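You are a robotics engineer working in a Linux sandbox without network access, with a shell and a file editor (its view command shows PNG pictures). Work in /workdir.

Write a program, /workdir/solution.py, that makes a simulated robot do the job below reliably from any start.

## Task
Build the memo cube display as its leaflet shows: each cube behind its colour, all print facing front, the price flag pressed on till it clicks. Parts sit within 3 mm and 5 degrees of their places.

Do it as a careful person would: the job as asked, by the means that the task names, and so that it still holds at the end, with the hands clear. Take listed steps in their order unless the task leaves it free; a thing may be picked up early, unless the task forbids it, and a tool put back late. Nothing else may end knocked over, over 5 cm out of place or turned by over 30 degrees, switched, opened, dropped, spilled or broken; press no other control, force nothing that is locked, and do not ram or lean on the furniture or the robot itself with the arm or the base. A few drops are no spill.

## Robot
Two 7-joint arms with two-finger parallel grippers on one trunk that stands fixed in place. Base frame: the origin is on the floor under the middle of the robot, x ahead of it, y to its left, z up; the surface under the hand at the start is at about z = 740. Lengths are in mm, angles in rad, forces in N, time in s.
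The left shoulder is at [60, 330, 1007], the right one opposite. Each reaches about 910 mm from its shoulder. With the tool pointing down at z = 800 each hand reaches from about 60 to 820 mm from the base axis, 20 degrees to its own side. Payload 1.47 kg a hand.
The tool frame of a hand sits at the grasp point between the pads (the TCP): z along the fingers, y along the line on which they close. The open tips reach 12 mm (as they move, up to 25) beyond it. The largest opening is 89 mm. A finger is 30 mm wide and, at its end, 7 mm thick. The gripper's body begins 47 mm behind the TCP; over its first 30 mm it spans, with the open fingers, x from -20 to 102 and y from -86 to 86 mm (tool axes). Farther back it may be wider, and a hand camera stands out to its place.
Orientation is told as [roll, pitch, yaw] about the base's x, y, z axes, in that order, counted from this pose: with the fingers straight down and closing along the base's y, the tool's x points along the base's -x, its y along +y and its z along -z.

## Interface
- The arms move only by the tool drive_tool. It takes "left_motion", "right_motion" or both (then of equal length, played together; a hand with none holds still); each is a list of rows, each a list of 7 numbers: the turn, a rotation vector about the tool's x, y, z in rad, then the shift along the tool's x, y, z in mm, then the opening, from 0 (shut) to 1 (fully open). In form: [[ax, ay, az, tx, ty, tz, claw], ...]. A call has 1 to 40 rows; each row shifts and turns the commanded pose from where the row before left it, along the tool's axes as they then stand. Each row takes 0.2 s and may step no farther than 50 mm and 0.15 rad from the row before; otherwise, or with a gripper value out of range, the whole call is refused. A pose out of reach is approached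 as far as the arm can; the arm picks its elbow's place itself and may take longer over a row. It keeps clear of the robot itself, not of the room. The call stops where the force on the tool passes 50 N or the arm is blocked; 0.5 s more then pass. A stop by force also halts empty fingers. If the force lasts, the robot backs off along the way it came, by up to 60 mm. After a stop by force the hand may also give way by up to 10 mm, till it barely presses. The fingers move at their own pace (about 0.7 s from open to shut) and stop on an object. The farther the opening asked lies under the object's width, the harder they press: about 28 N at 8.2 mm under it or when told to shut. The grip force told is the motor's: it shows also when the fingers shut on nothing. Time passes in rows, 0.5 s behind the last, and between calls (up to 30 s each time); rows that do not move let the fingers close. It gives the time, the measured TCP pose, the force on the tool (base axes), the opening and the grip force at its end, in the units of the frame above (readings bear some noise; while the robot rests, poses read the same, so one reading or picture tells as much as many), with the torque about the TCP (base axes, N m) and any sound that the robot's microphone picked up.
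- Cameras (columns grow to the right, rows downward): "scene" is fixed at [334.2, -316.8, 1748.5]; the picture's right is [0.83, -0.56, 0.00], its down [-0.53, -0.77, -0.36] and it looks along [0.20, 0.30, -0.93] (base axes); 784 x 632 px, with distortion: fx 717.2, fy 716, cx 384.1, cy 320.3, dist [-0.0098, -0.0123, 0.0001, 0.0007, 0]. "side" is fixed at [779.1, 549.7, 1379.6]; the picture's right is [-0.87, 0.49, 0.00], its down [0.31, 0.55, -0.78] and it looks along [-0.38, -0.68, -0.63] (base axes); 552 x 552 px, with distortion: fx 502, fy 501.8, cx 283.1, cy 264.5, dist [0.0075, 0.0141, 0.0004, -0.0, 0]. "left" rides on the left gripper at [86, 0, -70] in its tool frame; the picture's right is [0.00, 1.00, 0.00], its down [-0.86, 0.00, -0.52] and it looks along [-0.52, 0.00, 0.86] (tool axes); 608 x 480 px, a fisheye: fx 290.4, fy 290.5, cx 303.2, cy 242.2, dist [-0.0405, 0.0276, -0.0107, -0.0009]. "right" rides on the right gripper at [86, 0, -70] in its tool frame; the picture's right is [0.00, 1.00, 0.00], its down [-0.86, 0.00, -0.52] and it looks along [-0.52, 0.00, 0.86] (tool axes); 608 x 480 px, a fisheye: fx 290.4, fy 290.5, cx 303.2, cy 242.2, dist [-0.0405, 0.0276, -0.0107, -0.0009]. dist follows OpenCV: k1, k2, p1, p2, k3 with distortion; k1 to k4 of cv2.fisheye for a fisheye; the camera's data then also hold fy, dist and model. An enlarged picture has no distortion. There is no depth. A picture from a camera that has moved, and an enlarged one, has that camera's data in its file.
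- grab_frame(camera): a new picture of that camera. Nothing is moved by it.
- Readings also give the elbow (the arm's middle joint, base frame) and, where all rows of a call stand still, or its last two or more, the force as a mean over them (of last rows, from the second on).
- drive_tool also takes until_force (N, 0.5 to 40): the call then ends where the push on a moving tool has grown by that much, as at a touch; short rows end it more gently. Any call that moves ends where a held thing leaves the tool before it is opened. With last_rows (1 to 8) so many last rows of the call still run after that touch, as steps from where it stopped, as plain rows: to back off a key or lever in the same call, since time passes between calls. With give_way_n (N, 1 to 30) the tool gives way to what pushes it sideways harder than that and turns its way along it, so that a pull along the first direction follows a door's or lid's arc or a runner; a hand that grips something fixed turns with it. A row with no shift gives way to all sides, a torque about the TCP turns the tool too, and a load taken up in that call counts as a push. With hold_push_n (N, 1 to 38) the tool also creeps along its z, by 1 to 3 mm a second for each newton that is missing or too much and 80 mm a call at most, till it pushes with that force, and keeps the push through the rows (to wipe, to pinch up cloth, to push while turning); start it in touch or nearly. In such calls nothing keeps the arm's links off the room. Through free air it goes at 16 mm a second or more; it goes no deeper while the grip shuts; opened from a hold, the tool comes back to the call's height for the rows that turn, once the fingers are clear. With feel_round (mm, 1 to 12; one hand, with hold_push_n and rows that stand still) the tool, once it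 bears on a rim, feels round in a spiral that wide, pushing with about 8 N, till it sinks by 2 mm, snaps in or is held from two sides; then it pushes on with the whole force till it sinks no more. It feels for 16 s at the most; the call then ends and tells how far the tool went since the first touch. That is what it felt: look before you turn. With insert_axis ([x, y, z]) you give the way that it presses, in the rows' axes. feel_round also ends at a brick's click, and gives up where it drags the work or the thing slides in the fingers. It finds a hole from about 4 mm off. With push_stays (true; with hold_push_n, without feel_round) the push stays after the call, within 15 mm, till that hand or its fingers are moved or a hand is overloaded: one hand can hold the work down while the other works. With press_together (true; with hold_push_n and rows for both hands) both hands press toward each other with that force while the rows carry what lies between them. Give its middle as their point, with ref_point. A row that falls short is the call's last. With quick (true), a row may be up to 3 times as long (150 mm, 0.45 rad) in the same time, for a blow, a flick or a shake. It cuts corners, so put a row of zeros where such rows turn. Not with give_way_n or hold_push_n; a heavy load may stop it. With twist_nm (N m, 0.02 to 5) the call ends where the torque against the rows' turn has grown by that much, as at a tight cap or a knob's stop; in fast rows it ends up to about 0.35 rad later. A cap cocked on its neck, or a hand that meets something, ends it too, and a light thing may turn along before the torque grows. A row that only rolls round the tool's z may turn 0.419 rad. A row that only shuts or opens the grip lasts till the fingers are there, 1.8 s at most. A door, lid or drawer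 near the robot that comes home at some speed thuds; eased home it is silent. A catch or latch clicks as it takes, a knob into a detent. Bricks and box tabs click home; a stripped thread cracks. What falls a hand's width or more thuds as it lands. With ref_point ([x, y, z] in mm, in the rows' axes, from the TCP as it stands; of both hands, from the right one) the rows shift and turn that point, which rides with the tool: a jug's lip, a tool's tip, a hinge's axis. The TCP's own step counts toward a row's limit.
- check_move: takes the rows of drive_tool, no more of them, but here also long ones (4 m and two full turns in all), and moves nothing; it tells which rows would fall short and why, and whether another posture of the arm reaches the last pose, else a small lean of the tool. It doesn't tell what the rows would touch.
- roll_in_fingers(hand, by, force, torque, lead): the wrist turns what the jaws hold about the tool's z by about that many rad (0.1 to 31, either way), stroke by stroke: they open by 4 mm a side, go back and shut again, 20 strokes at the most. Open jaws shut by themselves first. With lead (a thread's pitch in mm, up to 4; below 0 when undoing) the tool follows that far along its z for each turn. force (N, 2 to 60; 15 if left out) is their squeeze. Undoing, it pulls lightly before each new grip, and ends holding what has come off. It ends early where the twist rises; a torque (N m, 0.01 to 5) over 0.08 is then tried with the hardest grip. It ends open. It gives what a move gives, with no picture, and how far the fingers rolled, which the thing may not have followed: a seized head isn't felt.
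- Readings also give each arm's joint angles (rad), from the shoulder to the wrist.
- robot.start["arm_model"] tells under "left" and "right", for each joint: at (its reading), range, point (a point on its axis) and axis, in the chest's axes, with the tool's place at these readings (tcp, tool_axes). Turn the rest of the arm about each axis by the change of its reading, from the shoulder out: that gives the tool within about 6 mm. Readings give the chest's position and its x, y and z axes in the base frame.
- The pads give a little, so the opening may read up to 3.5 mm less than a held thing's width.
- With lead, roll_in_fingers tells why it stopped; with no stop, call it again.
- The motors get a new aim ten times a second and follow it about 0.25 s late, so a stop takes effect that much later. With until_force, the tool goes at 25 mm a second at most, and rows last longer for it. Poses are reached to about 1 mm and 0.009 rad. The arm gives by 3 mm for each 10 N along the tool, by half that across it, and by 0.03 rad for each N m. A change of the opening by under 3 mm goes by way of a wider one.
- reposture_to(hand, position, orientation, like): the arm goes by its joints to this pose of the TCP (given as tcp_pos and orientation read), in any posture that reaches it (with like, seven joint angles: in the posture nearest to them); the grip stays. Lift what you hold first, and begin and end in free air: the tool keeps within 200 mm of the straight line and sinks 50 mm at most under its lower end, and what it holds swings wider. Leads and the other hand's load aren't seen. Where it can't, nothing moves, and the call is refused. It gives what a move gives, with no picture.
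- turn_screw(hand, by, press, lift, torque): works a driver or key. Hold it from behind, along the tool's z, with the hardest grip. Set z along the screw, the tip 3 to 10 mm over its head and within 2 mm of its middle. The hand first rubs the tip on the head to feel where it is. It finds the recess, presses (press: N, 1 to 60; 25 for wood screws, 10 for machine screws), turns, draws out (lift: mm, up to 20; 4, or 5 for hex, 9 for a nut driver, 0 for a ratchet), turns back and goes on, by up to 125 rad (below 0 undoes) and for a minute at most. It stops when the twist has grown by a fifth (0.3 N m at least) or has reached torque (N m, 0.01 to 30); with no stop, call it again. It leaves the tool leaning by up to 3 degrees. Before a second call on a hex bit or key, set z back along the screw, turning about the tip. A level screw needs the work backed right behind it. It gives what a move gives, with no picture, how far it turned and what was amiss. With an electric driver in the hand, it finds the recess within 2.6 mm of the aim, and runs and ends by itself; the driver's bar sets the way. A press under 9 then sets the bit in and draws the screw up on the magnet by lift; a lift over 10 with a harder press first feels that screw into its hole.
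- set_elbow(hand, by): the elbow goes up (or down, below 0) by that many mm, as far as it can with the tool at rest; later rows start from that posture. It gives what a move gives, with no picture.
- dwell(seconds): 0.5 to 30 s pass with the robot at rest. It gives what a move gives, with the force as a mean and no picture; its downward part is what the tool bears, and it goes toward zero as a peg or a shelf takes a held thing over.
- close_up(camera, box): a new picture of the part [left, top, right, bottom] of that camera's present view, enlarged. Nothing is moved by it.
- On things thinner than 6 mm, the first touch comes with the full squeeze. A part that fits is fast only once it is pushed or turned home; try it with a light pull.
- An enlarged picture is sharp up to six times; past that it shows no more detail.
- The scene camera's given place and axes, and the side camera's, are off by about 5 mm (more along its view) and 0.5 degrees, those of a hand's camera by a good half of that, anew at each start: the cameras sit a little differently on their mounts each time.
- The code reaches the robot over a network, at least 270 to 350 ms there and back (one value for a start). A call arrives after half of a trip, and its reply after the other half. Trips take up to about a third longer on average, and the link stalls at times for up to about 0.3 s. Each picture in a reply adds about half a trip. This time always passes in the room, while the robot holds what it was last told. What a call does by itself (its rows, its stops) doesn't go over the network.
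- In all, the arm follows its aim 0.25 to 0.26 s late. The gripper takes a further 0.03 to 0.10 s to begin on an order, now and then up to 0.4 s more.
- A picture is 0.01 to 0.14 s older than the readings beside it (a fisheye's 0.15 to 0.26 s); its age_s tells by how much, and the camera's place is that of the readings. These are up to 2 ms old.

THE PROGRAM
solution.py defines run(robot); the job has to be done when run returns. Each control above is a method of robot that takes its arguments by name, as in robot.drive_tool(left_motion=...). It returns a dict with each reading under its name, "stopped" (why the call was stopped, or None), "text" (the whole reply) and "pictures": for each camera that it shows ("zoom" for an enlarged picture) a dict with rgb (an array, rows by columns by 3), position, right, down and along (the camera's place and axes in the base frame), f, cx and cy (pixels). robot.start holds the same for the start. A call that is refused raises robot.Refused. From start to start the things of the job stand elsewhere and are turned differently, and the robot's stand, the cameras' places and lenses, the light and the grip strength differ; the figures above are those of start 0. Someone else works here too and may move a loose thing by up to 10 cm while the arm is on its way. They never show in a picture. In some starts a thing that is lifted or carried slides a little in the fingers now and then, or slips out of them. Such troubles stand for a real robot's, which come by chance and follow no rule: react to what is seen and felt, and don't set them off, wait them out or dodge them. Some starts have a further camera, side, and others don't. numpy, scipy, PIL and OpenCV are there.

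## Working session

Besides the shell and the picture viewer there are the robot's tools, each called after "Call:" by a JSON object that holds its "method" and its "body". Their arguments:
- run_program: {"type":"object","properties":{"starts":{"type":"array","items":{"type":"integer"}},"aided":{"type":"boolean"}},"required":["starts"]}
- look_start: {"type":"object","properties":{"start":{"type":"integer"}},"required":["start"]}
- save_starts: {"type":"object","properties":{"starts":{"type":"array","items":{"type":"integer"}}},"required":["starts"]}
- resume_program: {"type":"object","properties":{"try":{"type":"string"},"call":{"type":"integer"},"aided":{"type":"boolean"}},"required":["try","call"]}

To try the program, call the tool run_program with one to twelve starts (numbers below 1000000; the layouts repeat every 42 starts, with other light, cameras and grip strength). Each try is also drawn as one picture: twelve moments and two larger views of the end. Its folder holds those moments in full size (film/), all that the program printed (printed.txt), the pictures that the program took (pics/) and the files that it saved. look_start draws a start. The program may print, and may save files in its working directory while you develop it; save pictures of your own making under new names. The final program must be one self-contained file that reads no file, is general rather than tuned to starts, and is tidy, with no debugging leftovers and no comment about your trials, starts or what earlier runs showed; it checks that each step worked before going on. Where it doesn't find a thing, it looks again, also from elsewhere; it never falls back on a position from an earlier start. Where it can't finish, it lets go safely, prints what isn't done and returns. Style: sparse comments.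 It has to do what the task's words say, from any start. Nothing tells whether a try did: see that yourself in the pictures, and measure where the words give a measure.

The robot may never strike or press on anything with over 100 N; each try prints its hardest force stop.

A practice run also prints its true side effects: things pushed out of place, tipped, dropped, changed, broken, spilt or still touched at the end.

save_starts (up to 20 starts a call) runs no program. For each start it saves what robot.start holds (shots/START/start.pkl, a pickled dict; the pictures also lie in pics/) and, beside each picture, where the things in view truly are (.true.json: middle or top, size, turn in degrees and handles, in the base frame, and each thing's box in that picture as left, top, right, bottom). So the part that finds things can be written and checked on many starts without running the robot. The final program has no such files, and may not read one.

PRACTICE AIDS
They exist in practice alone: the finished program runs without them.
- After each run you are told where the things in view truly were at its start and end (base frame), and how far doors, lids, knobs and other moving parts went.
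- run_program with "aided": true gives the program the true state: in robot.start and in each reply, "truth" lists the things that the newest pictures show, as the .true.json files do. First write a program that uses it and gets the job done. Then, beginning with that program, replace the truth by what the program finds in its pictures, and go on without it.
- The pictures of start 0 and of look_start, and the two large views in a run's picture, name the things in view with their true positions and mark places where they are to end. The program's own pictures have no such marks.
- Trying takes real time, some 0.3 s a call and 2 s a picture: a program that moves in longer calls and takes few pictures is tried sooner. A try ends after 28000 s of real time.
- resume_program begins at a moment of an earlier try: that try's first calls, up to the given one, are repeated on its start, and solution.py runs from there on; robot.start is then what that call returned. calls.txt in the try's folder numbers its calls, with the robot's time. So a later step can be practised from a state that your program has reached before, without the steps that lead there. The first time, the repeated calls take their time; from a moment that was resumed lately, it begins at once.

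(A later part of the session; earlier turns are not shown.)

Call:
{"method": "run_program", "body": {"starts": [4,6,8,15,24,40,16,17,18,20,21,26], "aided": true}}

```text
start 4: the program ran to its end; ended at 802 s after 441 calls; force stops 0; side effects: none; picture: runs/020_start4/film.png
truly, at the start (base frame, mm): display base middle [523.0, 33.0, 757.0], turned 166.0 degrees; divider middle [705.0, 8.0, 762.0], turned -83.0 degrees; divider middle [710.0, -32.0, 762.0], turned -83.0 degrees; divider middle [715.0, -71.0, 762.0], turned -83.0 degrees; front fence middle [667.0, -272.0, 758.0], turned 168.0 degrees; header board middle [658.0, -317.0, 808.0], turned 168.0 degrees; memo cube middle [654.0, 293.0, 765.0], turned 58.0 degrees; memo cube middle [741.0, 140.0, 765.0], turned -60.0 degrees; memo cube middle [492.0, 294.0, 765.0], turned -52.0 degrees; memo cube middle [623.0, 200.0, 765.0], turned -29.0 degrees; price flag middle [636.0, -111.0, 772.0], turned -66.0 degrees; board holder middle [662.0, -296.0, 749.0], turned 168.0 degrees; divider holder middle [710.0, -32.0, 748.0], turned -83.0 degrees; marker cap middle [555.0, 370.0, 756.0], turned -90.0 degrees; nib holder middle [625.0, 370.0, 766.0], turned -90.0 degrees; marker cap middle [555.0, 430.0, 756.0], turned -90.0 degrees
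truly, at the end (base frame, mm): display base middle [523.0, 33.0, 757.0], turned 166.0 degrees; divider middle [526.0, 44.0, 764.0], turned 165.0 degrees; divider middle [472.0, 57.0, 764.0], turned 165.0 degrees; divider middle [580.0, 30.0, 764.0], turned 165.0 degrees; front fence middle [533.0, 69.0, 763.0], turned 166.0 degrees; header board middle [512.0, -8.0, 813.0], turned 166.0 degrees; memo cube middle [607.0, 21.0, 776.0], turned 166.0 degrees; memo cube middle [553.0, 35.0, 776.0], turned 165.0 degrees; memo cube middle [499.0, 50.0, 776.0], turned 165.0 degrees; memo cube middle [445.0, 63.0, 776.0], turned 166.0 degrees; price flag middle [449.0, 8.0, 898.0], turned 166.0 degrees; marker cap middle [555.0, 490.0, 756.0], turned -90.0 degrees; marker cap middle [555.0, 430.0, 756.0], turned -90.0 degrees; marker cap middle [555.0, 370.0, 756.0], turned -90.0 degrees
the fence rests on a wall
calls 441 cpu 31 {'drive_tool': (278, 428), 'set_elbow': (16, 17), 'grab_frame': (33, 63), 'close_up': (114, 216)}

start 6: the program ran to its end; ended at 795 s after 435 calls; force stops 0; side effects: none; picture: runs/020_start6/film.png
truly, at the start (base frame, mm): display base middle [466.0, -43.0, 757.0], turned -65.0 degrees; divider middle [616.0, -25.0, 762.0], turned -60.0 degrees; divider middle [636.0, -60.0, 762.0], turned -60.0 degrees; divider middle [656.0, -95.0, 762.0], turned -60.0 degrees; front fence middle [571.0, -320.0, 758.0], turned -157.0 degrees; header board middle [589.0, -362.0, 808.0], turned -157.0 degrees; memo cube middle [696.0, 212.0, 765.0], turned -109.0 degrees; memo cube middle [683.0, 113.0, 765.0], turned -124.0 degrees; memo cube middle [388.0, 233.0, 765.0], turned -74.0 degrees; memo cube middle [497.0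, 170.0, 765.0], turned -134.0 degrees; price flag middle [641.0, -188.0, 772.0], turned -109.0 degrees; marker cap middle [505.0, 320.0, 756.0], turned -90.0 degrees; nib holder middle [575.0, 320.0, 766.0], turned -90.0 degrees; marker cap middle [505.0, 380.0, 756.0], turned -90.0 degrees; ink cartridge middle [665.0, 335.0, 803.0], turned -90.0 degrees; nib holder middle [575.0, 380.0, 766.0], turned -90.0 degrees
truly, at the end (base frame, mm): display base middle [466.0, -43.0, 757.0], turned -65.0 degrees; divider middle [456.0, -47.0, 764.0], turned -65.0 degrees; divider middle [432.0, 2.0, 764.0], turned -65.0 degrees; divider middle [480.0, -98.0, 764.0], turned -65.0 degrees; front fence middle [432.0, -59.0, 763.0], turned -65.0 degrees; header board middle [505.0, -25.0, 813.0], turned -65.0 degrees; memo cube middle [422.0, 27.0, 776.0], turned -65.0 degrees; memo cube middle [446.0, -22.0, 776.0], turned -65.0 degrees; memo cube middle [470.0, -73.0, 776.0], turned -65.0 degrees; memo cube middle [493.0, -123.0, 776.0], turned -65.0 degrees; price flag middle [533.0, -83.0, 898.0], turned -65.0 degrees; marker cap middle [505.0, 440.0, 756.0], turned -90.0 degrees; marker cap middle [505.0, 380.0, 756.0], turned -90.0 degrees; marker block middle [540.0, 600.0, 757.0], turned -90.0 degrees; nib holder middle [575.0, 440.0, 766.0], turned -90.0 degrees; marker cap middle [505.0, 320.0, 756.0], turned -90.0 degrees
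the header slipped out of the fingers
calls 435 cpu 33 {'set_elbow': (20, 23), 'drive_tool': (264, 419), 'grab_frame': (37, 74), 'close_up': (114, 219)}

start 8: the program ran to its end; ended at 832 s after 457 calls; force stops 0; side effects: none; picture: runs/020_start8/film.png
truly, at the start (base frame, mm): display base middle [530.0, 0.0, 757.0], turned -104.0 degrees; divider middle [679.0, 22.0, 762.0], turned -73.0 degrees; divider middle [690.0, -16.0, 762.0], turned -73.0 degrees; divider middle [702.0, -55.0, 762.0], turned -73.0 degrees; front fence middle [494.0, -279.0, 758.0], turned 147.0 degrees; header board middle [469.0, -317.0, 808.0], turned 147.0 degrees; memo cube middle [632.0, 279.0, 765.0], turned 66.0 degrees; memo cube middle [693.0, 164.0, 765.0], turned -135.0 degrees; memo cube middle [424.0, 279.0, 765.0], turned -158.0 degrees; memo cube middle [547.0, 239.0, 765.0], turned -55.0 degrees; price flag middle [593.0, -170.0, 772.0], turned -108.0 degrees; board holder middle [481.0, -299.0, 749.0], turned 147.0 degrees; marker cap middle [505.0, 370.0, 756.0], turned -90.0 degrees; nib holder middle [575.0, 370.0, 766.0], turned -90.0 degrees
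truly, at the end (base frame, mm): display base middle [530.0, 0.0, 757.0], turned -104.0 degrees; divider middle [506.0, -51.0, 764.0], turned -104.0 degrees; divider middle [533.0, 57.0, 764.0], turned -104.0 degrees; divider middle [519.0, 3.0, 764.0], turned -104.0 degrees; front fence middle [493.0, 9.0, 763.0], turned -104.0 degrees; header board middle [572.0, -11.0, 813.0], turned -104.0 degrees; memo cube middle [540.0, 84.0, 776.0], turned -104.0 degrees; memo cube middle [528.0, 28.0, 776.0], turned -104.0 degrees; memo cube middle [515.0, -25.0, 776.0], turned -104.0 degrees; memo cube middle [501.0, -77.0, 776.0], turned -104.0 degrees; price flag middle [558.0, -74.0, 898.0], turned -104.0 degrees; marker cap middle [505.0, 490.0, 756.0], turned -90.0 degrees; marker cap middle [505.0, 430.0, 756.0], turned -90.0 degrees; marker cap middle [505.0, 370.0, 756.0], turned -90.0 degrees; nib holder middle [575.0, 490.0, 766.0], turned -90.0 degrees; marker block middle [540.0, 650.0, 757.0], turned -90.0 degrees
the blue cube has moved
calls 457 cpu 33 {'drive_tool': (289, 454), 'set_elbow': (11, 11), 'grab_frame': (38, 79), 'close_up': (119, 221)}

start 15: the program ran to its end; ended at 750 s after 421 calls; force stops 0; side effects: none; picture: runs/020_start15/film.png
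truly, at the start (base frame, mm): display base middle [429.0, -129.0, 757.0], turned -92.0 degrees; divider middle [694.0, 38.0, 762.0], turned -129.0 degrees; divider middle [669.0, 7.0, 762.0], turned -129.0 degrees; divider middle [643.0, -24.0, 762.0], turned -129.0 degrees; front fence middle [621.0, -294.0, 758.0], turned 163.0 degrees; header board middle [608.0, -337.0, 808.0], turned 163.0 degrees; memo cube middle [739.0, 213.0, 765.0], turned -155.0 degrees; memo cube middle [642.0, 119.0, 765.0], turned -91.0 degrees; memo cube middle [483.0, 314.0, 765.0], turned -68.0 degrees; memo cube middle [474.0, 93.0, 765.0], turned 99.0 degrees; price flag middle [592.0, -134.0, 772.0], turned -49.0 degrees; marker cap middle [555.0, 370.0, 756.0], turned -90.0 degrees; nib holder middle [625.0, 370.0, 766.0], turned -90.0 degrees; board holder middle [614.0, -317.0, 749.0], turned 163.0 degrees; divider holder middle [668.0, 8.0, 748.0], turned -129.0 degrees; marker cap middle [555.0, 430.0, 756.0], turned -90.0 degrees
truly, at the end (base frame, mm): display base middle [430.0, -129.0, 757.0], turned -92.0 degrees; divider middle [420.0, -73.0, 764.0], turned -92.0 degrees; divider middle [416.0, -184.0, 764.0], turned -92.0 degrees; divider middle [418.0, -128.0, 764.0], turned -92.0 degrees; front fence middle [391.0, -128.0, 763.0], turned -92.0 degrees; header board middle [472.0, -130.0, 813.0], turned -92.0 degrees; memo cube middle [423.0, -44.0, 776.0], turned -92.0 degrees; memo cube middle [421.0, -100.0, 776.0], turned -92.0 degrees; memo cube middle [418.0, -157.0, 776.0], turned -92.0 degrees; memo cube middle [416.0, -212.0, 776.0], turned -92.0 degrees; price flag middle [469.0, -195.0, 898.0], turned -92.0 degrees; marker cap middle [555.0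, 490.0, 756.0], turned -90.0 degrees; marker cap middle [555.0, 430.0, 756.0], turned -90.0 degrees; marker cap middle [555.0, 370.0, 756.0], turned -90.0 degrees
calls 421 cpu 28 {'drive_tool': (256, 379), 'set_elbow': (24, 26), 'grab_frame': (33, 74), 'close_up': (108, 198)}

start 24: the program ran to its end; ended at 783 s after 410 calls; force stops 0; side effects: none; picture: runs/020_start24/film.png
truly, at the start (base frame, mm): display base middle [452.0, -37.0, 757.0], turned -32.0 degrees; divider middle [713.0, -15.0, 762.0], turned -87.0 degrees; divider middle [715.0, -55.0, 762.0], turned -87.0 degrees; divider middle [717.0, -94.0, 762.0], turned -87.0 degrees; front fence middle [676.0, -301.0, 758.0], turned 147.0 degrees; header board middle [651.0, -339.0, 808.0], turned 147.0 degrees; memo cube middle [721.0, 153.0, 765.0], turned -124.0 degrees; memo cube middle [674.0, 67.0, 765.0], turned 89.0 degrees; memo cube middle [641.0, 257.0, 765.0], turned -3.0 degrees; memo cube middle [431.0, 141.0, 765.0], turned -75.0 degrees; price flag middle [459.0, -202.0, 772.0], turned -121.0 degrees; marker cap middle [505.0, 320.0, 756.0], turned -90.0 degrees; nib holder middle [575.0, 320.0, 766.0], turned -90.0 degrees; marker cap middle [505.0, 380.0, 756.0], turned -90.0 degrees; ink cartridge middle [665.0, 335.0, 803.0], turned -90.0 degrees; board holder middle [663.0, -321.0, 749.0], turned 147.0 degrees
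truly, at the end (base frame, mm): display base middle [453.0, -37.0, 757.0], turned -32.0 degrees; divider middle [399.0, -17.0, 764.0], turned -32.0 degrees; divider middle [447.0, -47.0, 764.0], turned -32.0 degrees; divider middle [494.0, -76.0, 764.0], turned -32.0 degrees; front fence middle [433.0, -69.0, 763.0], turned -32.0 degrees; header board middle [475.0, -1.0, 813.0], turned -32.0 degrees; memo cube middle [377.0, -1.0, 776.0], turned -32.0 degrees; memo cube middle [425.0, -30.0, 776.0], turned -32.0 degrees; memo cube middle [472.0, -60.0, 776.0], turned -32.0 degrees; memo cube middle [519.0, -89.0, 776.0], turned -32.0 degrees; price flag middle [530.0, -35.0, 898.0], turned -32.0 degrees; marker cap middle [505.0, 440.0, 756.0], turned -90.0 degrees; marker cap middle [505.0, 380.0, 756.0], turned -90.0 degrees; marker block middle [540.0, 600.0, 757.0], turned -90.0 degrees; nib holder middle [575.0, 440.0, 766.0], turned -90.0 degrees; marker cap middle [505.0, 320.0, 756.0], turned -90.0 degrees
calls 410 cpu 29 {'drive_tool': (252, 401), 'set_elbow': (15, 15), 'grab_frame': (33, 69), 'close_up': (110, 204)}

start 40: the program ran to its end; ended at 826 s after 419 calls; force stops 0; side effects: none; picture: runs/020_start40/film.png
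truly, at the start (base frame, mm): display base middle [526.0, -13.0, 757.0], turned -6.0 degrees; divider middle [730.0, -15.0, 762.0], turned -98.0 degrees; divider middle [725.0, -54.0, 762.0], turned -98.0 degrees; divider middle [719.0, -94.0, 762.0], turned -98.0 degrees; front fence middle [774.0, -285.0, 758.0], turned 148.0 degrees; header board middle [750.0, -324.0, 808.0], turned 148.0 degrees; memo cube middle [661.0, 221.0, 765.0], turned -111.0 degrees; memo cube middle [728.0, 68.0, 765.0], turned -93.0 degrees; memo cube middle [519.0, 210.0, 765.0], turned 88.0 degrees; memo cube middle [456.0, 110.0, 765.0], turned -61.0 degrees; price flag middle [628.0, -148.0, 772.0], turned -83.0 degrees; marker cap middle [555.0, 320.0, 756.0], turned -90.0 degrees; nib holder middle [625.0, 320.0, 766.0], turned -90.0 degrees; marker cap middle [555.0, 380.0, 756.0], turned -90.0 degrees; nib holder middle [625.0, 380.0, 766.0], turned -90.0 degrees; ink cartridge middle [715.0, 335.0, 803.0], turned -90.0 degrees
truly, at the end (base frame, mm): display base middle [526.0, -13.0, 757.0], turned -6.0 degrees; divider middle [581.0, -30.0, 764.0], turned -5.0 degrees; divider middle [470.0, -19.0, 764.0], turned -5.0 degrees; divider middle [525.0, -25.0, 764.0], turned -6.0 degrees; front fence middle [523.0, -51.0, 763.0], turned -6.0 degrees; header board middle [751.0, -322.0, 808.0], turned 148.0 degrees; memo cube middle [443.0, -15.0, 776.0], turned -6.0 degrees; memo cube middle [498.0, -20.0, 776.0], turned -6.0 degrees; memo cube middle [553.0, -27.0, 776.0], turned -6.0 degrees; memo cube middle [608.0, -32.0, 776.0], turned -5.0 degrees; price flag middle [628.0, -148.0, 772.0], turned -83.0 degrees; marker cap middle [555.0, 440.0, 756.0], turned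 -90.0 degrees; marker cap middle [555.0, 380.0, 756.0], turned -90.0 degrees; marker block middle [590.0, 600.0, 757.0], turned -90.0 degrees
the blue cube has moved
the header was not found
not finished: the header is not in place
calls 419 cpu 33 {'drive_tool': (251, 424), 'grab_frame': (43, 90), 'close_up': (107, 200), 'set_elbow': (18, 19)}

start 16: the program ran to its end; ended at 795 s after 434 calls; force stops 0; side effects: none; picture: runs/020_start16/film.png
truly, at the start (base frame, mm): display base middle [452.0, -69.0, 757.0], turned 166.0 degrees; divider middle [690.0, -118.0, 762.0], turned -115.0 degrees; divider middle [672.0, -154.0, 762.0], turned -115.0 degrees; divider middle [655.0, -190.0, 762.0], turned -115.0 degrees; front fence middle [565.0, -334.0, 758.0], turned -180.0 degrees; header board middle [565.0, -380.0, 808.0], turned -180.0 degrees; memo cube middle [703.0, 61.0, 765.0], turned -125.0 degrees; memo cube middle [579.0, 97.0, 765.0], turned -108.0 degrees; memo cube middle [457.0, 203.0, 765.0], turned -116.0 degrees; memo cube middle [497.0, 79.0, 765.0], turned -112.0 degrees; price flag middle [535.0, -260.0, 772.0], turned -100.0 degrees; marker cap middle [505.0, 270.0, 756.0], turned -90.0 degrees; nib holder middle [575.0, 270.0, 766.0], turned -90.0 degrees; board holder middle [565.0, -358.0, 749.0], turned -180.0 degrees; marker cap middle [505.0, 330.0, 756.0], turned -90.0 degrees; ink cartridge middle [665.0, 285.0, 803.0], turned -90.0 degrees
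truly, at the end (base frame, mm): display base middle [452.0, -69.0, 757.0], turned 166.0 degrees; divider middle [509.0, -72.0, 764.0], turned 166.0 degrees; divider middle [455.0, -58.0, 764.0], turned 166.0 degrees; divider middle [401.0, -44.0, 764.0], turned 165.0 degrees; front fence middle [461.0, -32.0, 763.0], turned 166.0 degrees; header board middle [442.0, -110.0, 813.0], turned 165.0 degrees; memo cube middle [535.0, -81.0, 776.0], turned 166.0 degrees; memo cube middle [481.0, -67.0, 776.0], turned 166.0 degrees; memo cube middle [428.0, -53.0, 776.0], turned 166.0 degrees; memo cube middle [374.0, -40.0, 776.0], turned 166.0 degrees; price flag middle [379.0, -94.0, 898.0], turned 166.0 degrees; marker cap middle [505.0, 390.0, 756.0], turned -90.0 degrees; marker block middle [540.0, 550.0, 757.0], turned -90.0 degrees; marker cap middle [505.0, 330.0, 756.0], turned -90.0 degrees; nib holder middle [575.0, 390.0, 766.0], turned -90.0 degrees
calls 434 cpu 32 {'drive_tool': (263, 405), 'set_elbow': (22, 23), 'grab_frame': (37, 72), 'close_up': (112, 204)}

start 17: the program ran to its end; ended at 762 s after 427 calls; force stops 0; side effects: none; picture: runs/020_start17/film.png
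truly, at the start (base frame, mm): display base middle [498.0, -86.0, 757.0], turned -100.0 degrees; divider middle [650.0, -105.0, 762.0], turned -76.0 degrees; divider middle [660.0, -144.0, 762.0], turned -76.0 degrees; divider middle [669.0, -183.0, 762.0], turned -76.0 degrees; front fence middle [689.0, -349.0, 758.0], turned -179.0 degrees; header board middle [690.0, -395.0, 808.0], turned -179.0 degrees; memo cube middle [689.0, 205.0, 765.0], turned -104.0 degrees; memo cube middle [634.0, 92.0, 765.0], turned -65.0 degrees; memo cube middle [498.0, 178.0, 765.0], turned -63.0 degrees; memo cube middle [526.0, 87.0, 765.0], turned -82.0 degrees; price flag middle [567.0, -269.0, 772.0], turned -36.0 degrees; marker cap middle [505.0, 270.0, 756.0], turned -90.0 degrees; nib holder middle [575.0, 270.0, 766.0], turned -90.0 degrees; marker cap middle [505.0, 330.0, 756.0], turned -90.0 degrees; ink cartridge middle [665.0, 285.0, 803.0], turned -90.0 degrees; nib holder middle [575.0, 330.0, 766.0], turned -90.0 degrees
truly, at the end (base frame, mm): display base middle [498.0, -86.0, 757.0], turned -100.0 degrees; divider middle [487.0, -84.0, 764.0], turned -101.0 degrees; divider middle [477.0, -138.0, 764.0], turned -100.0 degrees; divider middle [497.0, -29.0, 764.0], turned -100.0 degrees; front fence middle [460.0, -79.0, 763.0], turned -100.0 degrees; header board middle [539.0, -93.0, 813.0], turned -100.0 degrees; memo cube middle [504.0, -2.0, 776.0], turned -100.0 degrees; memo cube middle [493.0, -57.0, 776.0], turned -100.0 degrees; memo cube middle [483.0, -111.0, 776.0], turned -101.0 degrees; memo cube middle [473.0, -165.0, 776.0], turned -100.0 degrees; price flag middle [528.0, -157.0, 898.0], turned -100.0 degrees; marker cap middle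 [505.0, 390.0, 756.0], turned -90.0 degrees; marker block middle [540.0, 550.0, 757.0], turned -90.0 degrees; marker cap middle [505.0, 330.0, 756.0], turned -90.0 degrees; nib holder middle [575.0, 390.0, 766.0], turned -90.0 degrees
the fence rests on a wall
calls 427 cpu 30 {'drive_tool': (266, 406), 'set_elbow': (14, 18), 'grab_frame': (33, 69), 'close_up': (114, 210)}

start 18: the program ran to its end; ended at 780 s after 428 calls; force stops 0; side effects: none; picture: runs/020_start18/film.png
truly, at the start (base frame, mm): display base middle [369.0, -135.0, 757.0], turned -64.0 degrees; divider middle [668.0, -169.0, 762.0], turned -90.0 degrees; divider middle [668.0, -209.0, 762.0], turned -90.0 degrees; divider middle [668.0, -249.0, 762.0], turned -90.0 degrees; front fence middle [572.0, -327.0, 758.0], turned -170.0 degrees; header board middle [580.0, -372.0, 808.0], turned -170.0 degrees; memo cube middle [587.0, 121.0, 765.0], turned -77.0 degrees; memo cube middle [539.0, -93.0, 765.0], turned -109.0 degrees; memo cube middle [382.0, 77.0, 765.0], turned -94.0 degrees; memo cube middle [596.0, -7.0, 765.0], turned -160.0 degrees; price flag middle [613.0, -97.0, 772.0], turned -37.0 degrees; marker cap middle [505.0, 220.0, 756.0], turned -90.0 degrees; nib holder middle [575.0, 220.0, 766.0], turned -90.0 degrees; marker cap middle [505.0, 280.0, 756.0], turned -90.0 degrees; board holder middle [576.0, -351.0, 749.0], turned -170.0 degrees; nib holder middle [575.0, 280.0, 766.0], turned -90.0 degrees
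truly, at the end (base frame, mm): display base middle [369.0, -135.0, 757.0], turned -64.0 degrees; divider middle [359.0, -140.0, 764.0], turned -64.0 degrees; divider middle [335.0, -90.0, 764.0], turned -65.0 degrees; divider middle [383.0, -190.0, 764.0], turned -64.0 degrees; front fence middle [335.0, -151.0, 763.0], turned -64.0 degrees; header board middle [407.0, -116.0, 813.0], turned -64.0 degrees; memo cube middle [325.0, -64.0, 776.0], turned -64.0 degrees; memo cube middle [349.0, -114.0, 776.0], turned -64.0 degrees; memo cube middle [373.0, -164.0, 776.0], turned -64.0 degrees; memo cube middle [397.0, -214.0, 776.0], turned -64.0 degrees; price flag middle [436.0, -175.0, 898.0], turned -65.0 degrees; marker block middle [540.0, 500.0, 757.0], turned -90.0 degrees; marker cap middle [505.0, 340.0, 756.0], turned -90.0 degrees
the yellow cube slipped out of the fingers
calls 428 cpu 39 {'drive_tool': (251, 383), 'set_elbow': (20, 25), 'grab_frame': (37, 71), 'close_up': (120, 223)}

start 20: the program ran to its end; ended at 692 s after 405 calls; force stops 0; side effects: none; picture: runs/020_start20/film.png
truly, at the start (base frame, mm): display base middle [469.0, -2.0, 757.0], turned -22.0 degrees; divider middle [724.0, -68.0, 762.0], turned -119.0 degrees; divider middle [705.0, -102.0, 762.0], turned -119.0 degrees; divider middle [685.0, -137.0, 762.0], turned -119.0 degrees; front fence middle [525.0, -236.0, 758.0], turned 179.0 degrees; header board middle [525.0, -282.0, 808.0], turned 179.0 degrees; memo cube middle [590.0, 213.0, 765.0], turned -74.0 degrees; memo cube middle [677.0, 89.0, 765.0], turned -126.0 degrees; memo cube middle [408.0, 166.0, 765.0], turned -75.0 degrees; memo cube middle [506.0, 170.0, 765.0], turned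 -39.0 degrees; price flag middle [445.0, -159.0, 772.0], turned 73.0 degrees; marker cap middle [505.0, 320.0, 756.0], turned -90.0 degrees; board holder middle [525.0, -260.0, 749.0], turned 179.0 degrees; nib holder middle [575.0, 320.0, 766.0], turned -90.0 degrees; marker cap middle [505.0, 380.0, 756.0], turned -90.0 degrees; ink cartridge middle [665.0, 335.0, 803.0], turned -90.0 degrees
truly, at the end (base frame, mm): display base middle [469.0, -2.0, 757.0], turned -22.0 degrees; divider middle [465.0, -13.0, 764.0], turned -22.0 degrees; divider middle [414.0, 8.0, 764.0], turned -22.0 degrees; divider middle [516.0, -33.0, 764.0], turned -22.0 degrees; front fence middle [455.0, -37.0, 763.0], turned -22.0 degrees; header board middle [485.0, 37.0, 813.0], turned -22.0 degrees; memo cube middle [389.0, 21.0, 776.0], turned -22.0 degrees; memo cube middle [441.0, -2.0, 776.0], turned -22.0 degrees; memo cube middle [491.0, -21.0, 776.0], turned -22.0 degrees; memo cube middle [543.0, -44.0, 776.0], turned -22.0 degrees; price flag middle [545.0, 13.0, 898.0], turned -23.0 degrees; marker cap middle [505.0, 440.0, 756.0], turned -90.0 degrees; marker cap middle [505.0, 380.0, 756.0], turned -90.0 degrees; marker block middle [540.0, 600.0, 757.0], turned -90.0 degrees; nib holder middle [575.0, 440.0, 766.0], turned -90.0 degrees; marker cap middle [505.0, 320.0, 756.0], turned -90.0 degrees
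calls 405 cpu 29 {'drive_tool': (247, 378), 'set_elbow': (13, 15), 'grab_frame': (33, 64), 'close_up': (112, 199)}

start 21: the program ran to its end; ended at 792 s after 451 calls; force stops 0; side effects: none; picture: runs/020_start21/film.png
truly, at the start (base frame, mm): display base middle [491.0, -45.0, 757.0], turned 172.0 degrees; divider middle [712.0, -119.0, 762.0], turned -93.0 degrees; divider middle [710.0, -159.0, 762.0], turned -93.0 degrees; divider middle [707.0, -199.0, 762.0], turned -93.0 degrees; front fence middle [645.0, -306.0, 758.0], turned 173.0 degrees; header board middle [640.0, -351.0, 808.0], turned 173.0 degrees; memo cube middle [682.0, 240.0, 765.0], turned -86.0 degrees; memo cube middle [649.0, 118.0, 765.0], turned -98.0 degrees; memo cube middle [545.0, 225.0, 765.0], turned -124.0 degrees; memo cube middle [457.0, 77.0, 765.0], turned -96.0 degrees; price flag middle [543.0, -237.0, 772.0], turned -81.0 degrees; marker cap middle [555.0, 320.0, 756.0], turned -90.0 degrees; nib holder middle [625.0, 320.0, 766.0], turned -90.0 degrees; marker cap middle [555.0, 380.0, 756.0], turned -90.0 degrees; nib holder middle [625.0, 380.0, 766.0], turned -90.0 degrees; ink cartridge middle [715.0, 335.0, 803.0], turned -90.0 degrees
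truly, at the end (base frame, mm): display base middle [491.0, -45.0, 757.0], turned 172.0 degrees; divider middle [493.0, -34.0, 764.0], turned 172.0 degrees; divider middle [547.0, -41.0, 764.0], turned 172.0 degrees; divider middle [437.0, -26.0, 764.0], turned 172.0 degrees; front fence middle [496.0, -8.0, 763.0], turned 172.0 degrees; header board middle [486.0, -87.0, 813.0], turned 172.0 degrees; memo cube middle [575.0, -47.0, 776.0], turned 172.0 degrees; memo cube middle [520.0, -40.0, 776.0], turned 172.0 degrees; memo cube middle [465.0, -32.0, 776.0], turned 172.0 degrees; memo cube middle [410.0, -25.0, 776.0], turned 172.0 degrees; price flag middle [421.0, -79.0, 898.0], turned 172.0 degrees; marker cap middle [555.0, 440.0, 756.0], turned -90.0 degrees; marker cap middle [555.0, 380.0, 756.0], turned -90.0 degrees; marker block middle [590.0, 600.0, 757.0], turned -90.0 degrees
the right hand met something
the flag did not go in
calls 451 cpu 31 {'drive_tool': (279, 416), 'set_elbow': (20, 21), 'grab_frame': (37, 71), 'close_up': (115, 211)}

start 26: the program ran to its end; ended at 742 s after 411 calls; force stops 0; side effects: none; picture: runs/020_start26/film.png
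truly, at the start (base frame, mm): display base middle [508.0, -50.0, 757.0], turned 176.0 degrees; divider middle [694.0, 3.0, 762.0], turned -77.0 degrees; divider middle [702.0, -36.0, 762.0], turned -77.0 degrees; divider middle [711.0, -75.0, 762.0], turned -77.0 degrees; front fence middle [663.0, -387.0, 758.0], turned -155.0 degrees; header board middle [682.0, -428.0, 808.0], turned -155.0 degrees; memo cube middle [692.0, 212.0, 765.0], turned -111.0 degrees; memo cube middle [644.0, 78.0, 765.0], turned -72.0 degrees; memo cube middle [498.0, 166.0, 765.0], turned -104.0 degrees; memo cube middle [488.0, 70.0, 765.0], turned -106.0 degrees; price flag middle [540.0, -251.0, 772.0], turned 133.0 degrees; marker cap middle [555.0, 270.0, 756.0], turned -90.0 degrees; marker cap middle [555.0, 330.0, 756.0], turned -90.0 degrees; nib holder middle [625.0, 270.0, 766.0], turned -90.0 degrees; board holder middle [673.0, -409.0, 749.0], turned -155.0 degrees
truly, at the end (base frame, mm): display base middle [508.0, -50.0, 757.0], turned 176.0 degrees; divider middle [453.0, -34.0, 764.0], turned 176.0 degrees; divider middle [564.0, -42.0, 764.0], turned 176.0 degrees; divider middle [509.0, -38.0, 764.0], turned 176.0 degrees; front fence middle [511.0, -12.0, 763.0], turned 176.0 degrees; header board middle [506.0, -93.0, 813.0], turned 176.0 degrees; memo cube middle [592.0, -47.0, 776.0], turned 175.0 degrees; memo cube middle [537.0, -42.0, 776.0], turned 176.0 degrees; memo cube middle [481.0, -39.0, 776.0], turned 176.0 degrees; memo cube middle [425.0, -34.0, 776.0], turned 176.0 degrees; price flag middle [441.0, -88.0, 898.0], turned 176.0 degrees; marker cap middle [555.0, 390.0, 756.0], turned -90.0 degrees; marker block middle [590.0, 550.0,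 757.0], turned -90.0 degrees
calls 411 cpu 30 {'drive_tool': (249, 379), 'set_elbow': (16, 15), 'grab_frame': (33, 65), 'close_up': (113, 211)}
```

```bash
cd /workdir; cp solution.py dev/sol_020.py; grep -E "header" runs/020_start40/log.txt | head -20 | cut -c1-200; echo ---6; dev/lg 020_start6 180 | sed -n '/==== header/,/==== flag/p'; echo ---21; dev/lg 020_start21 180 | grep -B6 -A2 "met something"; dev/lg 020_start21 180 | sed -n '/==== flag/,$p'
```

```text
[35] survey scene header 0.71 0.96 err [0.3, -0.4, 0.3] 0 tilt 2
[167]   neighbour header 0.91 err [1.1, -0.0, 0.5] -0 tilt 2
[263] survey scene header 0.65 0.52 err [5.1, 1.5, 0.7] -1 tilt 4
[264] survey scene header 0.47 0.44 err [4.0, 1.7, 0.7] -1 tilt 4
[265] survey scene header 0.45 0.19 err [-45.4, 37.3, 0.5] 1 tilt 4
[385] ==== header 727
[397] survey right header 0.48 0.45 err [-11.9, 10.9, 0.4] -0 tilt 4
[398] survey right header 0.47 0.37 err [-41.8, 31.4, 0.4] -0 tilt 4
[399] survey right header 0.4 0.47 err [61.9, -34.0, 0.4] -0 tilt 4
[416] TROUBLE the header was not found
---6
[330] ==== header 588
[339] facing header [0.02 0.53]
[339] inspect header 0.87 err [-0.2, 0.0, 0.6] -0 tilt 3
[340] options [((0.0), 'r', [0.0, 0.0, 109.0], (-0.0)), ((0.0), 'r', [0.0, 0.0, 109.0], (3.1)), ((3.0), 'r', [4.0, 0.0, 111.0], (-0.0))]
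[342] check 0.87 [-0.08  0.18 -0.02] [-0.   -0.   -0.05]
[347] check 0.76 [ 0.13 -0.01  0.02] [-0.01 -0.   -0.01]
[348] grip 2.6 24.6 [ 0.  -0.1  0.4] [-0.44  0.39  0.74] [-0.03 -0.06 -0.02]
[349] carry 817
[350] LOST header [ 535. -320.  925.] 0.0 stopped in row 7 (right hand): the held thing left the tool; the commanded pose is now the measured one
[350] TROUBLE the header slipped out of the fingers
[353] ==== header 631
[362] facing header [0.04 0.57]
[362] inspect header 0.91 err [0.4, 0.4, 0.6] -0 tilt 4
[363] options [((0.0), 'r', [0.0, 0.0, 109.0], (-0.0)), ((0.0), 'r', [0.0, 0.0, 109.0], (3.1)), ((3.0), 'r', [4.0, 0.0, 111.0], (-0.0))]
[365] check 0.85 [ 0.18  0.39 -0.01] [-0.02  0.   -0.07]
[372] check 0.94 [0.19 0.28 0.02] [-0.02 -0.   -0.02]
[373] grip 2.9 24.8 [-0.5  0.1 -0.4] [-0.09 -0.21 -0.33] [-0.02 -0.19  0.04]
[374] carry 880
[375] post 5.1 [ 622.  407. 1051.] -1.83 21
[378] base right 0.69 0.85 [ 0.01 -0.11  0.19] [-0.01  0.02 -0.09]
[379] base left 0.91 0.99 [-0.6   0.27  0.13] [0.1  0.01 0.07]
[379] in hand 0.69 [ 0.98 -0.   -0.33] [-0.  -0.1 -0. ] err [0.5, -1.2, -0.3] 0 tilt 0
[383]   peck (0, 0) [[4.1, 0.2, 19.6], [4.0, 0.5, 26.0]] False [ 0.66 -1.19 -0.5 ] [-0.19 -0.03  0.15]
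[385]   peck (0, 0) [[0.9, 0.5, 13.1], [0.8, 0.8, 19.1]] False [-0.85 -1.81  0.6 ] [-0.18  0.05  0.09]
[387]   peck (0, 0) [[1.5, -0.1, -0.6], [1.5, 0.5, 0.4]] True [ 0.26 -1.56  0.2 ] [-0.12 -0.02  0.09]
[390] base right 0.81 0.86 [ 0.02 -0.2   0.16] [-0.03  0.01  0.1 ]
[391] base left 0.86 0.87 [-0.85  0.88  0.28] [ 0.11 -0.01 -0.06]
[391] placed 0.87 [0.03 0.47 0.04] [ 1.36  0.1  -0.09] err [-0.2, 0.7, 0.6] 0 tilt 1
[391] ==== flag 706
---21
[359] placed 0.71 [0.29 0.19 1.29] [1.9  0.1  0.05] err [0.6, 0.7, 0.3] 0 tilt 2
[359] ==== flag 628
[366] facing flag [0.04 0.73]
[366] inspect flag 0.86 err [-0.6, 0.2, 0.0] 0 tilt 0
[367] options [((0.0), 'r', [0.0, 0.0, 45.0], (-0.0)), ((0.0), 'r', [0.0, 0.0, 45.0], (3.1)), ((3.0), 'r', [4.0, 0.0, 47.0], (-0.0))]
[370] check 0.99 [ 0.76  0.46 -0.25] [0.56 0.05 0.59]
[374] TROUBLE the right hand met something
[377] ==== flag 669
[385] facing flag [0.04 0.77]
[359] ==== flag 628
[366] facing flag [0.04 0.73]
[366] inspect flag 0.86 err [-0.6, 0.2, 0.0] 0 tilt 0
[367] options [((0.0), 'r', [0.0, 0.0, 45.0], (-0.0)), ((0.0), 'r', [0.0, 0.0, 45.0], (3.1)), ((3.0), 'r', [4.0, 0.0, 47.0], (-0.0))]
[370] check 0.99 [ 0.76  0.46 -0.25] [0.56 0.05 0.59]
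[374] TROUBLE the right hand met something
[377] ==== flag 669
[385] facing flag [0.04 0.77]
[385] inspect flag 0.88 err [-0.3, 0.2, -0.3] 0 tilt 0
[386] options [((0.0), 'r', [0.0, 0.0, 45.0], (-0.0)), ((0.0), 'r', [0.0, 0.0, 45.0], (3.1)), ((3.0), 'r', [4.0, 0.0, 47.0], (-0.0))]
[389] check 0.98 [ 0.91  0.21 -0.25] [ 0.56 -0.02  0.61]
[394] check 0.98 [-0.41 -0.34  0.1 ] [ 0.17 -0.01 -0.42]
[395] grip 2.3 22.5 [-0.3  0.2 -0.5] [-0.04  0.24  0.06] [-0.29 -0.    0.25]
[396] carry 889
[397] post 1.3 [ 420.  223. 1128.] -1.57 32
[400] base right 0.77 0.8 [-0.12  0.19  0.  ] [ 0.06  0.   -0.  ]
[401] base left 0.85 0.84 [0.42 0.7  0.87] [-0.02  0.06 -0.19]
[402] in hand 1.0 [-0.32 -0.21 -0.67] [0.16 0.49 0.06] err [-1.2, 0.9, -0.9] 1 tilt 1
[402] board 0.76 [ 0.2  -0.07 -0.77] [0.52 0.04 0.01] err [-0.6, 1.5, -39.2] 0 tilt 1
[406]   peck (0, 0) [[-0.3, -1.1, 10.7], [-0.3, -1.2, 10.8]] True [0.12 0.63 0.9 ] [-0.    0.01  0.02]
[408]   peck (0.8, 0) [[-0.0, 0.2, 10.7], [-0.0, 0.2, 10.8]] True [-0.31  0.06  0.7 ] [-0.02  0.01  0.03]
[410]   peck (-0.8, 0) [[-0.3, -1.4, 10.7], [-0.3, -1.5, 10.9]] True [ 1.03 -0.16  0.3 ] [-0.02 -0.03  0.  ]
[412]   peck (0, 0.8) [[0.9, -0.3, 10.8], [0.9, -0.3, 10.9]] True [-0.79 -0.1   1.2 ] [-0.02  0.03  0.03]
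[414]   peck (0, -0.8) [[-0.9, -0.5, 10.8], [-0.9, -0.6, 10.9]] True [0.34 0.46 1.3 ] [ 0.04  0.01 -0.04]
[416]   peck (1.6, 0) [[-0.0, 1.0, 10.9], [-0.0, 1.0, 11.0]] True [ 0.1  -0.69  0.8 ] [-0.03  0.05 -0.  ]
[418]   peck (-1.6, 0) [[-0.4, -2.3, 10.4], [-0.4, -2.3, 10.5]] True [-1.06  0.36 -0.5 ] [-0.02  0.04 -0.  ]
[420]   peck (0.8, 1) [[1.0, 0.5, 11.0], [1.0, 0.4, 11.1]] True [ 0.06  0.31 -0.3 ] [0.02 0.02 0.01]
[422]   peck (-0.8, -1) [[-0.9, -1.1, 10.9], [-0.9, -1.2, 11.0]] True [ 0.14 -0.28  0.8 ] [0.03 0.01 0.01]
[424]   peck (-0.8, 1) [[0.9, -1.6, 10.8], [0.9, -1.6, 10.9]] True [-0.2  -0.02  1.4 ] [ 0.01 -0.02 -0.02]
[426]   peck (0.8, -1) [[-1.1, -0.2, 10.7], [-1.1, -0.3, 10.8]] True [-0.26 -0.34  0.  ] [ 0.01  0.04 -0.01]
[426] TROUBLE the flag did not go in
[426] carry 889
[428] base right 0.76 0.53 [ 0.16  0.03 -0.16] [ 0.11 -0.    0.01]
[429] base left 0.82 0.72 [-0.3   1.13  0.57] [-0.02  0.05 -0.19]
[430] in hand 1.0 [ 0.11 -0.05 -0.04] [ 0.1  -0.12 -0.02] err [-1.0, 0.3, -1.0] 0 tilt 1
[430] board 0.95 [-0.14  0.54  1.04] [ 2.23  0.07 -0.01] err [0.1, 5.5, -37.5] 0 tilt 1
[435]   peck (0, 0) [[0.3, -0.6, 2.0], [0.3, -0.6, 2.0]] False [ 0.73 -0.93 -0.47] [-0.02 -0.04  0.01]
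[436]   sound heard: snap
[436]   click [ 0.9 -0.6 -0.2] [ 1.6 -0.9 -0.2] [2.3  1.01 2.46]
[437] clicked True
[444] base right 0.84 0.8 [0.16 0.16 0.06] [ 0.07 -0.02  0.05]
[445] base left 0.91 0.81 [-0.07  0.71  0.78] [-0.02  0.05 -0.26]
[445] board 0.87 [-0.35 -0.11  0.67] [-0.02  0.04 -0.01] err [0.6, 0.4, -0.7] 0 tilt 0
[445] lean -0.1
[446] base right 0.86 0.8 [-0.14 -0.02  0.11] [ 0.01  0.01 -0.03]
[447] base left 0.91 0.83 [0.09 0.66 0.77] [-0.03  0.04 -0.23]
[447] placed 0.74 [0.17 0.02 0.82] [-0.01 -0.56 -0.06] err [0.6, 0.4, -0.4] 0 tilt 0
```

```bash
cd /workdir && for s in 4 17; do echo --- $s; dev/lg 020_start$s 180 | sed -n '/==== fence/,/==== .* cube/p'; done; grep -H -E "clicked|lean|placed" runs/020_start*/log.txt | grep -E "clicked|lean" | cut -d/ -f2,3 | tr '\n' ' ' | sed 's/020_start//g; s/.log.txt//g'
```

```text
--- 4
[158] ==== fence 300
[166] facing fence [0.4 0.2]
[166] inspect fence 0.92 err [-0.5, -0.5, 0.5] -0 tilt 0
[166] patches (0, 1, 2, 3) [[0.16, 1.0, 0.59, 0.83], [0.72, 0.12, 0.3, 0.69], [0.23, 0.61, 0.2, 0.68], [0.74, 0.94, 0.77, 0.18]]
[167] options [((7.0), 'r', [109.0, 0.0, 36.0], (-0.0)), ((8.0), 'l', [109.0, 0.0, 36.0], (-0.0)), ((8.3), 'r', [114.0, 0.0, 36.0], (-0.0))]
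[170] check 0.72 [ 0.02 -0.29  0.  ] [-0.02 -0.   -0.09]
[177] check 0.92 [-0.62  0.62  0.04] [0.03 0.   0.16]
[178] grip 2.8 24.3 [-0.5 -0.1  0.3] [-1.89  0.86 -0.31] [ 0.02 -0.05 -0.05]
[179] carry 886
[180] post 1.2 [ 608.  359. 1040.] -1.83 22
[183] base right 0.97 0.96 [0.31 0.06 0.09] [-0.04 -0.04  0.02]
[184] base left 0.88 0.8 [-0.48 -0.31 -0.39] [-0.01 -0.02  0.4 ]
[185] in hand 0.79 [-0.16  0.21 -0.55] [ 0.14 -0.17 -0.14] err [-0.5, -0.1, -0.0] 0 tilt 0
[185] facing fence [0.44 0.2 ]
[185] patches (0, 1, 2, 3) [[0.18, 1.02, 0.61, 0.86], [0.81, 0.03, 0.39, 0.76], [0.29, 0.55, 0.13, 0.68], [0.79, 0.95, 0.81, 0.18]]
[191]   peck (0, 0) [[-0.1, -1.6, 22.2], [-0.3, -0.9, 30.7]] False [-0.63 -0.37  0.6 ] [-0.01  0.24  0.01]
[193]   peck (0, 0) [[0.9, 0.5, 13.6], [0.9, -0.5, 18.5]] False [1.11 0.49 0.2 ] [-0.04  0.01  0.  ]
[194] base right 0.99 0.96 [-0.16 -0.15  0.12] [-0.09  0.01 -0.02]
[195] base left 0.9 0.88 [-0.39 -0.38 -0.35] [ 0.05 -0.05  0.39]
[196] in hand 0.68 [-0.43  0.04  5.27] [ 0.11  2.22 -0.03] err [-0.6, 0.2, 0.2] 0 tilt 1
[196] ends [[-112.5, 0.6, 23.1], [113.5, -0.3, 19.3]]
[196] TROUBLE the fence rests on a wall
[196] carry 815
[198] base right 0.98 0.94 [-0.02  0.06 -0.43] [-0.03 -0.01  0.02]
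[199] base left 0.89 0.86 [-0.33 -0.06 -0.19] [ 0.03 -0.03  0.39]
[200] in hand 0.8 [-0.41  0.16 -1.35] [0.12 0.05 0.  ] err [-0.3, -0.4, 0.4] 0 tilt 0
[200] facing fence [0.44 0.2 ]
[200] patches (0, 1, 2, 3) [[0.17, 1.0, 0.59, 0.85], [0.81, 0.03, 0.39, 0.76], [0.29, 0.55, 0.14, 0.68], [0.78, 0.94, 0.8, 0.17]]
[206]   peck (0, 0) [[-0.1, -0.5, 19.5], [-0.3, 0.3, 28.8]] False [-0.53 -0.34  0.1 ] [ 0.03 -0.04 -0.05]
[208]   peck (0, 0) [[0.5, -0.1, 12.9], [0.5, 0.4, 17.9]] False [-0.15  0.17  0.7 ] [-0.06 -0.01  0.  ]
[209] base right 0.97 0.96 [0.09 0.12 0.24] [-0.07 -0.04 -0.03]
[210] base left 0.94 0.91 [-0.44 -0.58 -0.1 ] [ 0.13 -0.02  0.36]
[211] in hand 0.73 [0.54 0.29 0.74] [ 0.19 -0.01 -0.08] err [-0.7, -0.2, 0.8] -0 tilt 1
[211] ends [[-112.0, 0.1, 13.5], [114.0, 0.4, 18.3]]
[215] press -0.5 [-1.9 -1.   2.2]
[217] base right 0.97 0.98 [-0.51 -0.31  0.32] [-0.02  0.02  0.01]
[218] base left 0.88 0.83 [ 0.05 -0.42 -0.37] [0.11 0.04 0.47]
[218] placed 0.83 [-0.41  0.65  0.32] [ 2.   -0.08 -0.09] err [-0.1, -0.3, 0.6] -1 tilt 0
[218] ==== yellow cube 398
--- 17
[152] ==== fence 290
[159] facing fence [0.2  0.43]
[159] inspect fence 0.89 err [-0.1, -0.2, 0.3] -0 tilt 0
[159] patches (0, 1, 2, 3) [[0.15, 0.99, 0.58, 0.82], [0.76, 0.08, 0.34, 0.71], [0.28, 0.55, 0.14, 0.67], [0.77, 0.95, 0.79, 0.18]]
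[160] options [((8.5), 'r', [111.0, 0.0, 35.0], (-0.0)), ((8.6), 'r', [109.0, 0.0, 36.0], (-0.0)), ((9.3), 'r', [116.0, 0.0, 35.0], (-0.0))]
[162] check 0.9 [ 0.19 -0.18  0.02] [-0.01  0.   -0.03]
[169] check 0.94 [ 0.22 -0.1   0.03] [0.08 0.01 0.1 ]
[170] grip 2.9 22.4 [-0.4 -0.4  0.5] [ 0.59 -0.26 -1.18] [ 0.1   0.06 -0.14]
[171] carry 885
[172] post 1.8 [235. -20. 989.] -0.26 34
[174] base right 0.95 0.97 [ 0.5  -0.03  0.11] [-0.03  0.02 -0.02]
[175] base left 0.9 0.89 [-0.8   0.28  0.04] [-0.   -0.09  0.02]
[176] in hand 0.8 [0.15 0.36 0.  ] [ 0.09 -0.14 -0.13] err [0.3, -0.1, 0.7] -0 tilt 0
[176] facing fence [0.42 0.2 ]
[176] patches (0, 1, 2, 3) [[0.16, 1.0, 0.59, 0.84], [0.79, 0.05, 0.37, 0.74], [0.29, 0.56, 0.14, 0.68], [0.78, 0.93, 0.79, 0.16]]
[182]   peck (0, 0) [[-0.7, 0.7, 22.3], [-0.9, -0.3, 32.2]] True [0.58 0.71 0.3 ] [-0.    0.02 -0.04]
[184]   peck (0.8, 0) [[-0.8, 1.0, 22.1], [-1.0, -0.1, 32.0]] True [-0.25  0.26 -0.1 ] [0.01 0.02 0.04]
[186]   peck (-0.8, 0) [[-1.4, -2.2, 20.7], [-1.5, -1.5, 28.9]] False [-0.79  0.47  1.  ] [-0.03  0.26  0.  ]
[188]   peck (0, 0) [[-1.4, -1.3, 16.0], [-1.5, -0.4, 18.8]] False [-0.66  2.01  0.7 ] [0.07 0.27 0.  ]
[189] base right 0.98 0.95 [0.09 0.18 0.03] [-0.04  0.07  0.02]
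[190] base left 0.92 0.94 [-0.85  0.12  0.36] [ 0.15 -0.06  0.11]
[191] in hand 0.72 [-0.58  0.45  4.32] [ 0.18  1.87 -0.16] err [0.2, 0.2, 1.8] -0 tilt 1
[191] ends [[-115.2, -0.7, 23.8], [110.7, -0.5, 19.5]]
[191] TROUBLE the fence rests on a wall
[191] carry 815
[193] base right 0.98 0.96 [-0.03 -0.95  0.19] [ 0.01  0.01 -0.36]
[194] base left 0.92 0.91 [-0.85  0.32 -0.06] [ 0.   -0.05  0.14]
[195] in hand 0.78 [-0.12 -0.02  0.11] [ 0.08  0.29 -0.05] err [-0.4, -0.3, 0.3] -0 tilt 0
[195] facing fence [0.43 0.2 ]
[195] patches (0, 1, 2, 3) [[0.18, 1.01, 0.6, 0.86], [0.79, 0.05, 0.37, 0.74], [0.28, 0.57, 0.15, 0.69], [0.79, 0.95, 0.8, 0.17]]
[201]   peck (0, 0) [[0.6, 0.7, 18.2], [0.3, -0.5, 29.3]] False [ 0.1   0.02 -0.5 ] [-0.01 -0.01 -0.01]
[203]   peck (0, 0) [[0.2, 0.1, 15.7], [0.1, 0.6, 19.7]] False [-0.28 -0.15 -0.5 ] [ 0.02 -0.03 -0.01]
[204] base right 0.98 0.96 [-0.02  0.27 -0.21] [-0.08  0.02 -0.  ]
[205] base left 0.94 0.95 [-0.79  0.01  0.39] [ 0.18 -0.06  0.17]
[206] in hand 0.77 [ 0.43  0.03 -0.02] [ 0.25 -0.15  0.09] err [-0.2, -0.8, 0.0] -0 tilt 1
[206] ends [[-112.4, -0.3, 15.5], [113.6, 0.5, 20.2]]
[210] press -0.6 [-0.2 -0.3  1.7]
[212] base right 0.98 0.98 [-0.15 -0.19 -0.23] [-0.02 -0.02 -0.02]
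[213] base left 0.91 0.93 [-0.7   0.39  0.48] [ 0.21 -0.05  0.18]
[213] placed 0.92 [0.28 0.74 0.32] [ 2.   -0.06 -0.07] err [-0.0, -0.6, 0.3] -1 tilt 0
[213] ==== yellow cube 389
15:[408] clicked True 15:[414] lean -0.3 16:[424] clicked True 16:[429] lean -0.7 17:[413] clicked True 17:[421] lean -0.6 18:[416] clicked True 18:[423] lean -0.1 20:[394] clicked True 20:[400] lean 0.1 21:[437] clicked True 21:[445] lean -0.1 24:[399] clicked True 24:[405] lean 0.1 26:[400] clicked True 26:[405] lean 0.3 4:[429] clicked True 4:[436] lean -0.1 6:[424] clicked True 6:[430] lean 0.0 8:[446] clicked True 8:[452] lean 1.4 
```

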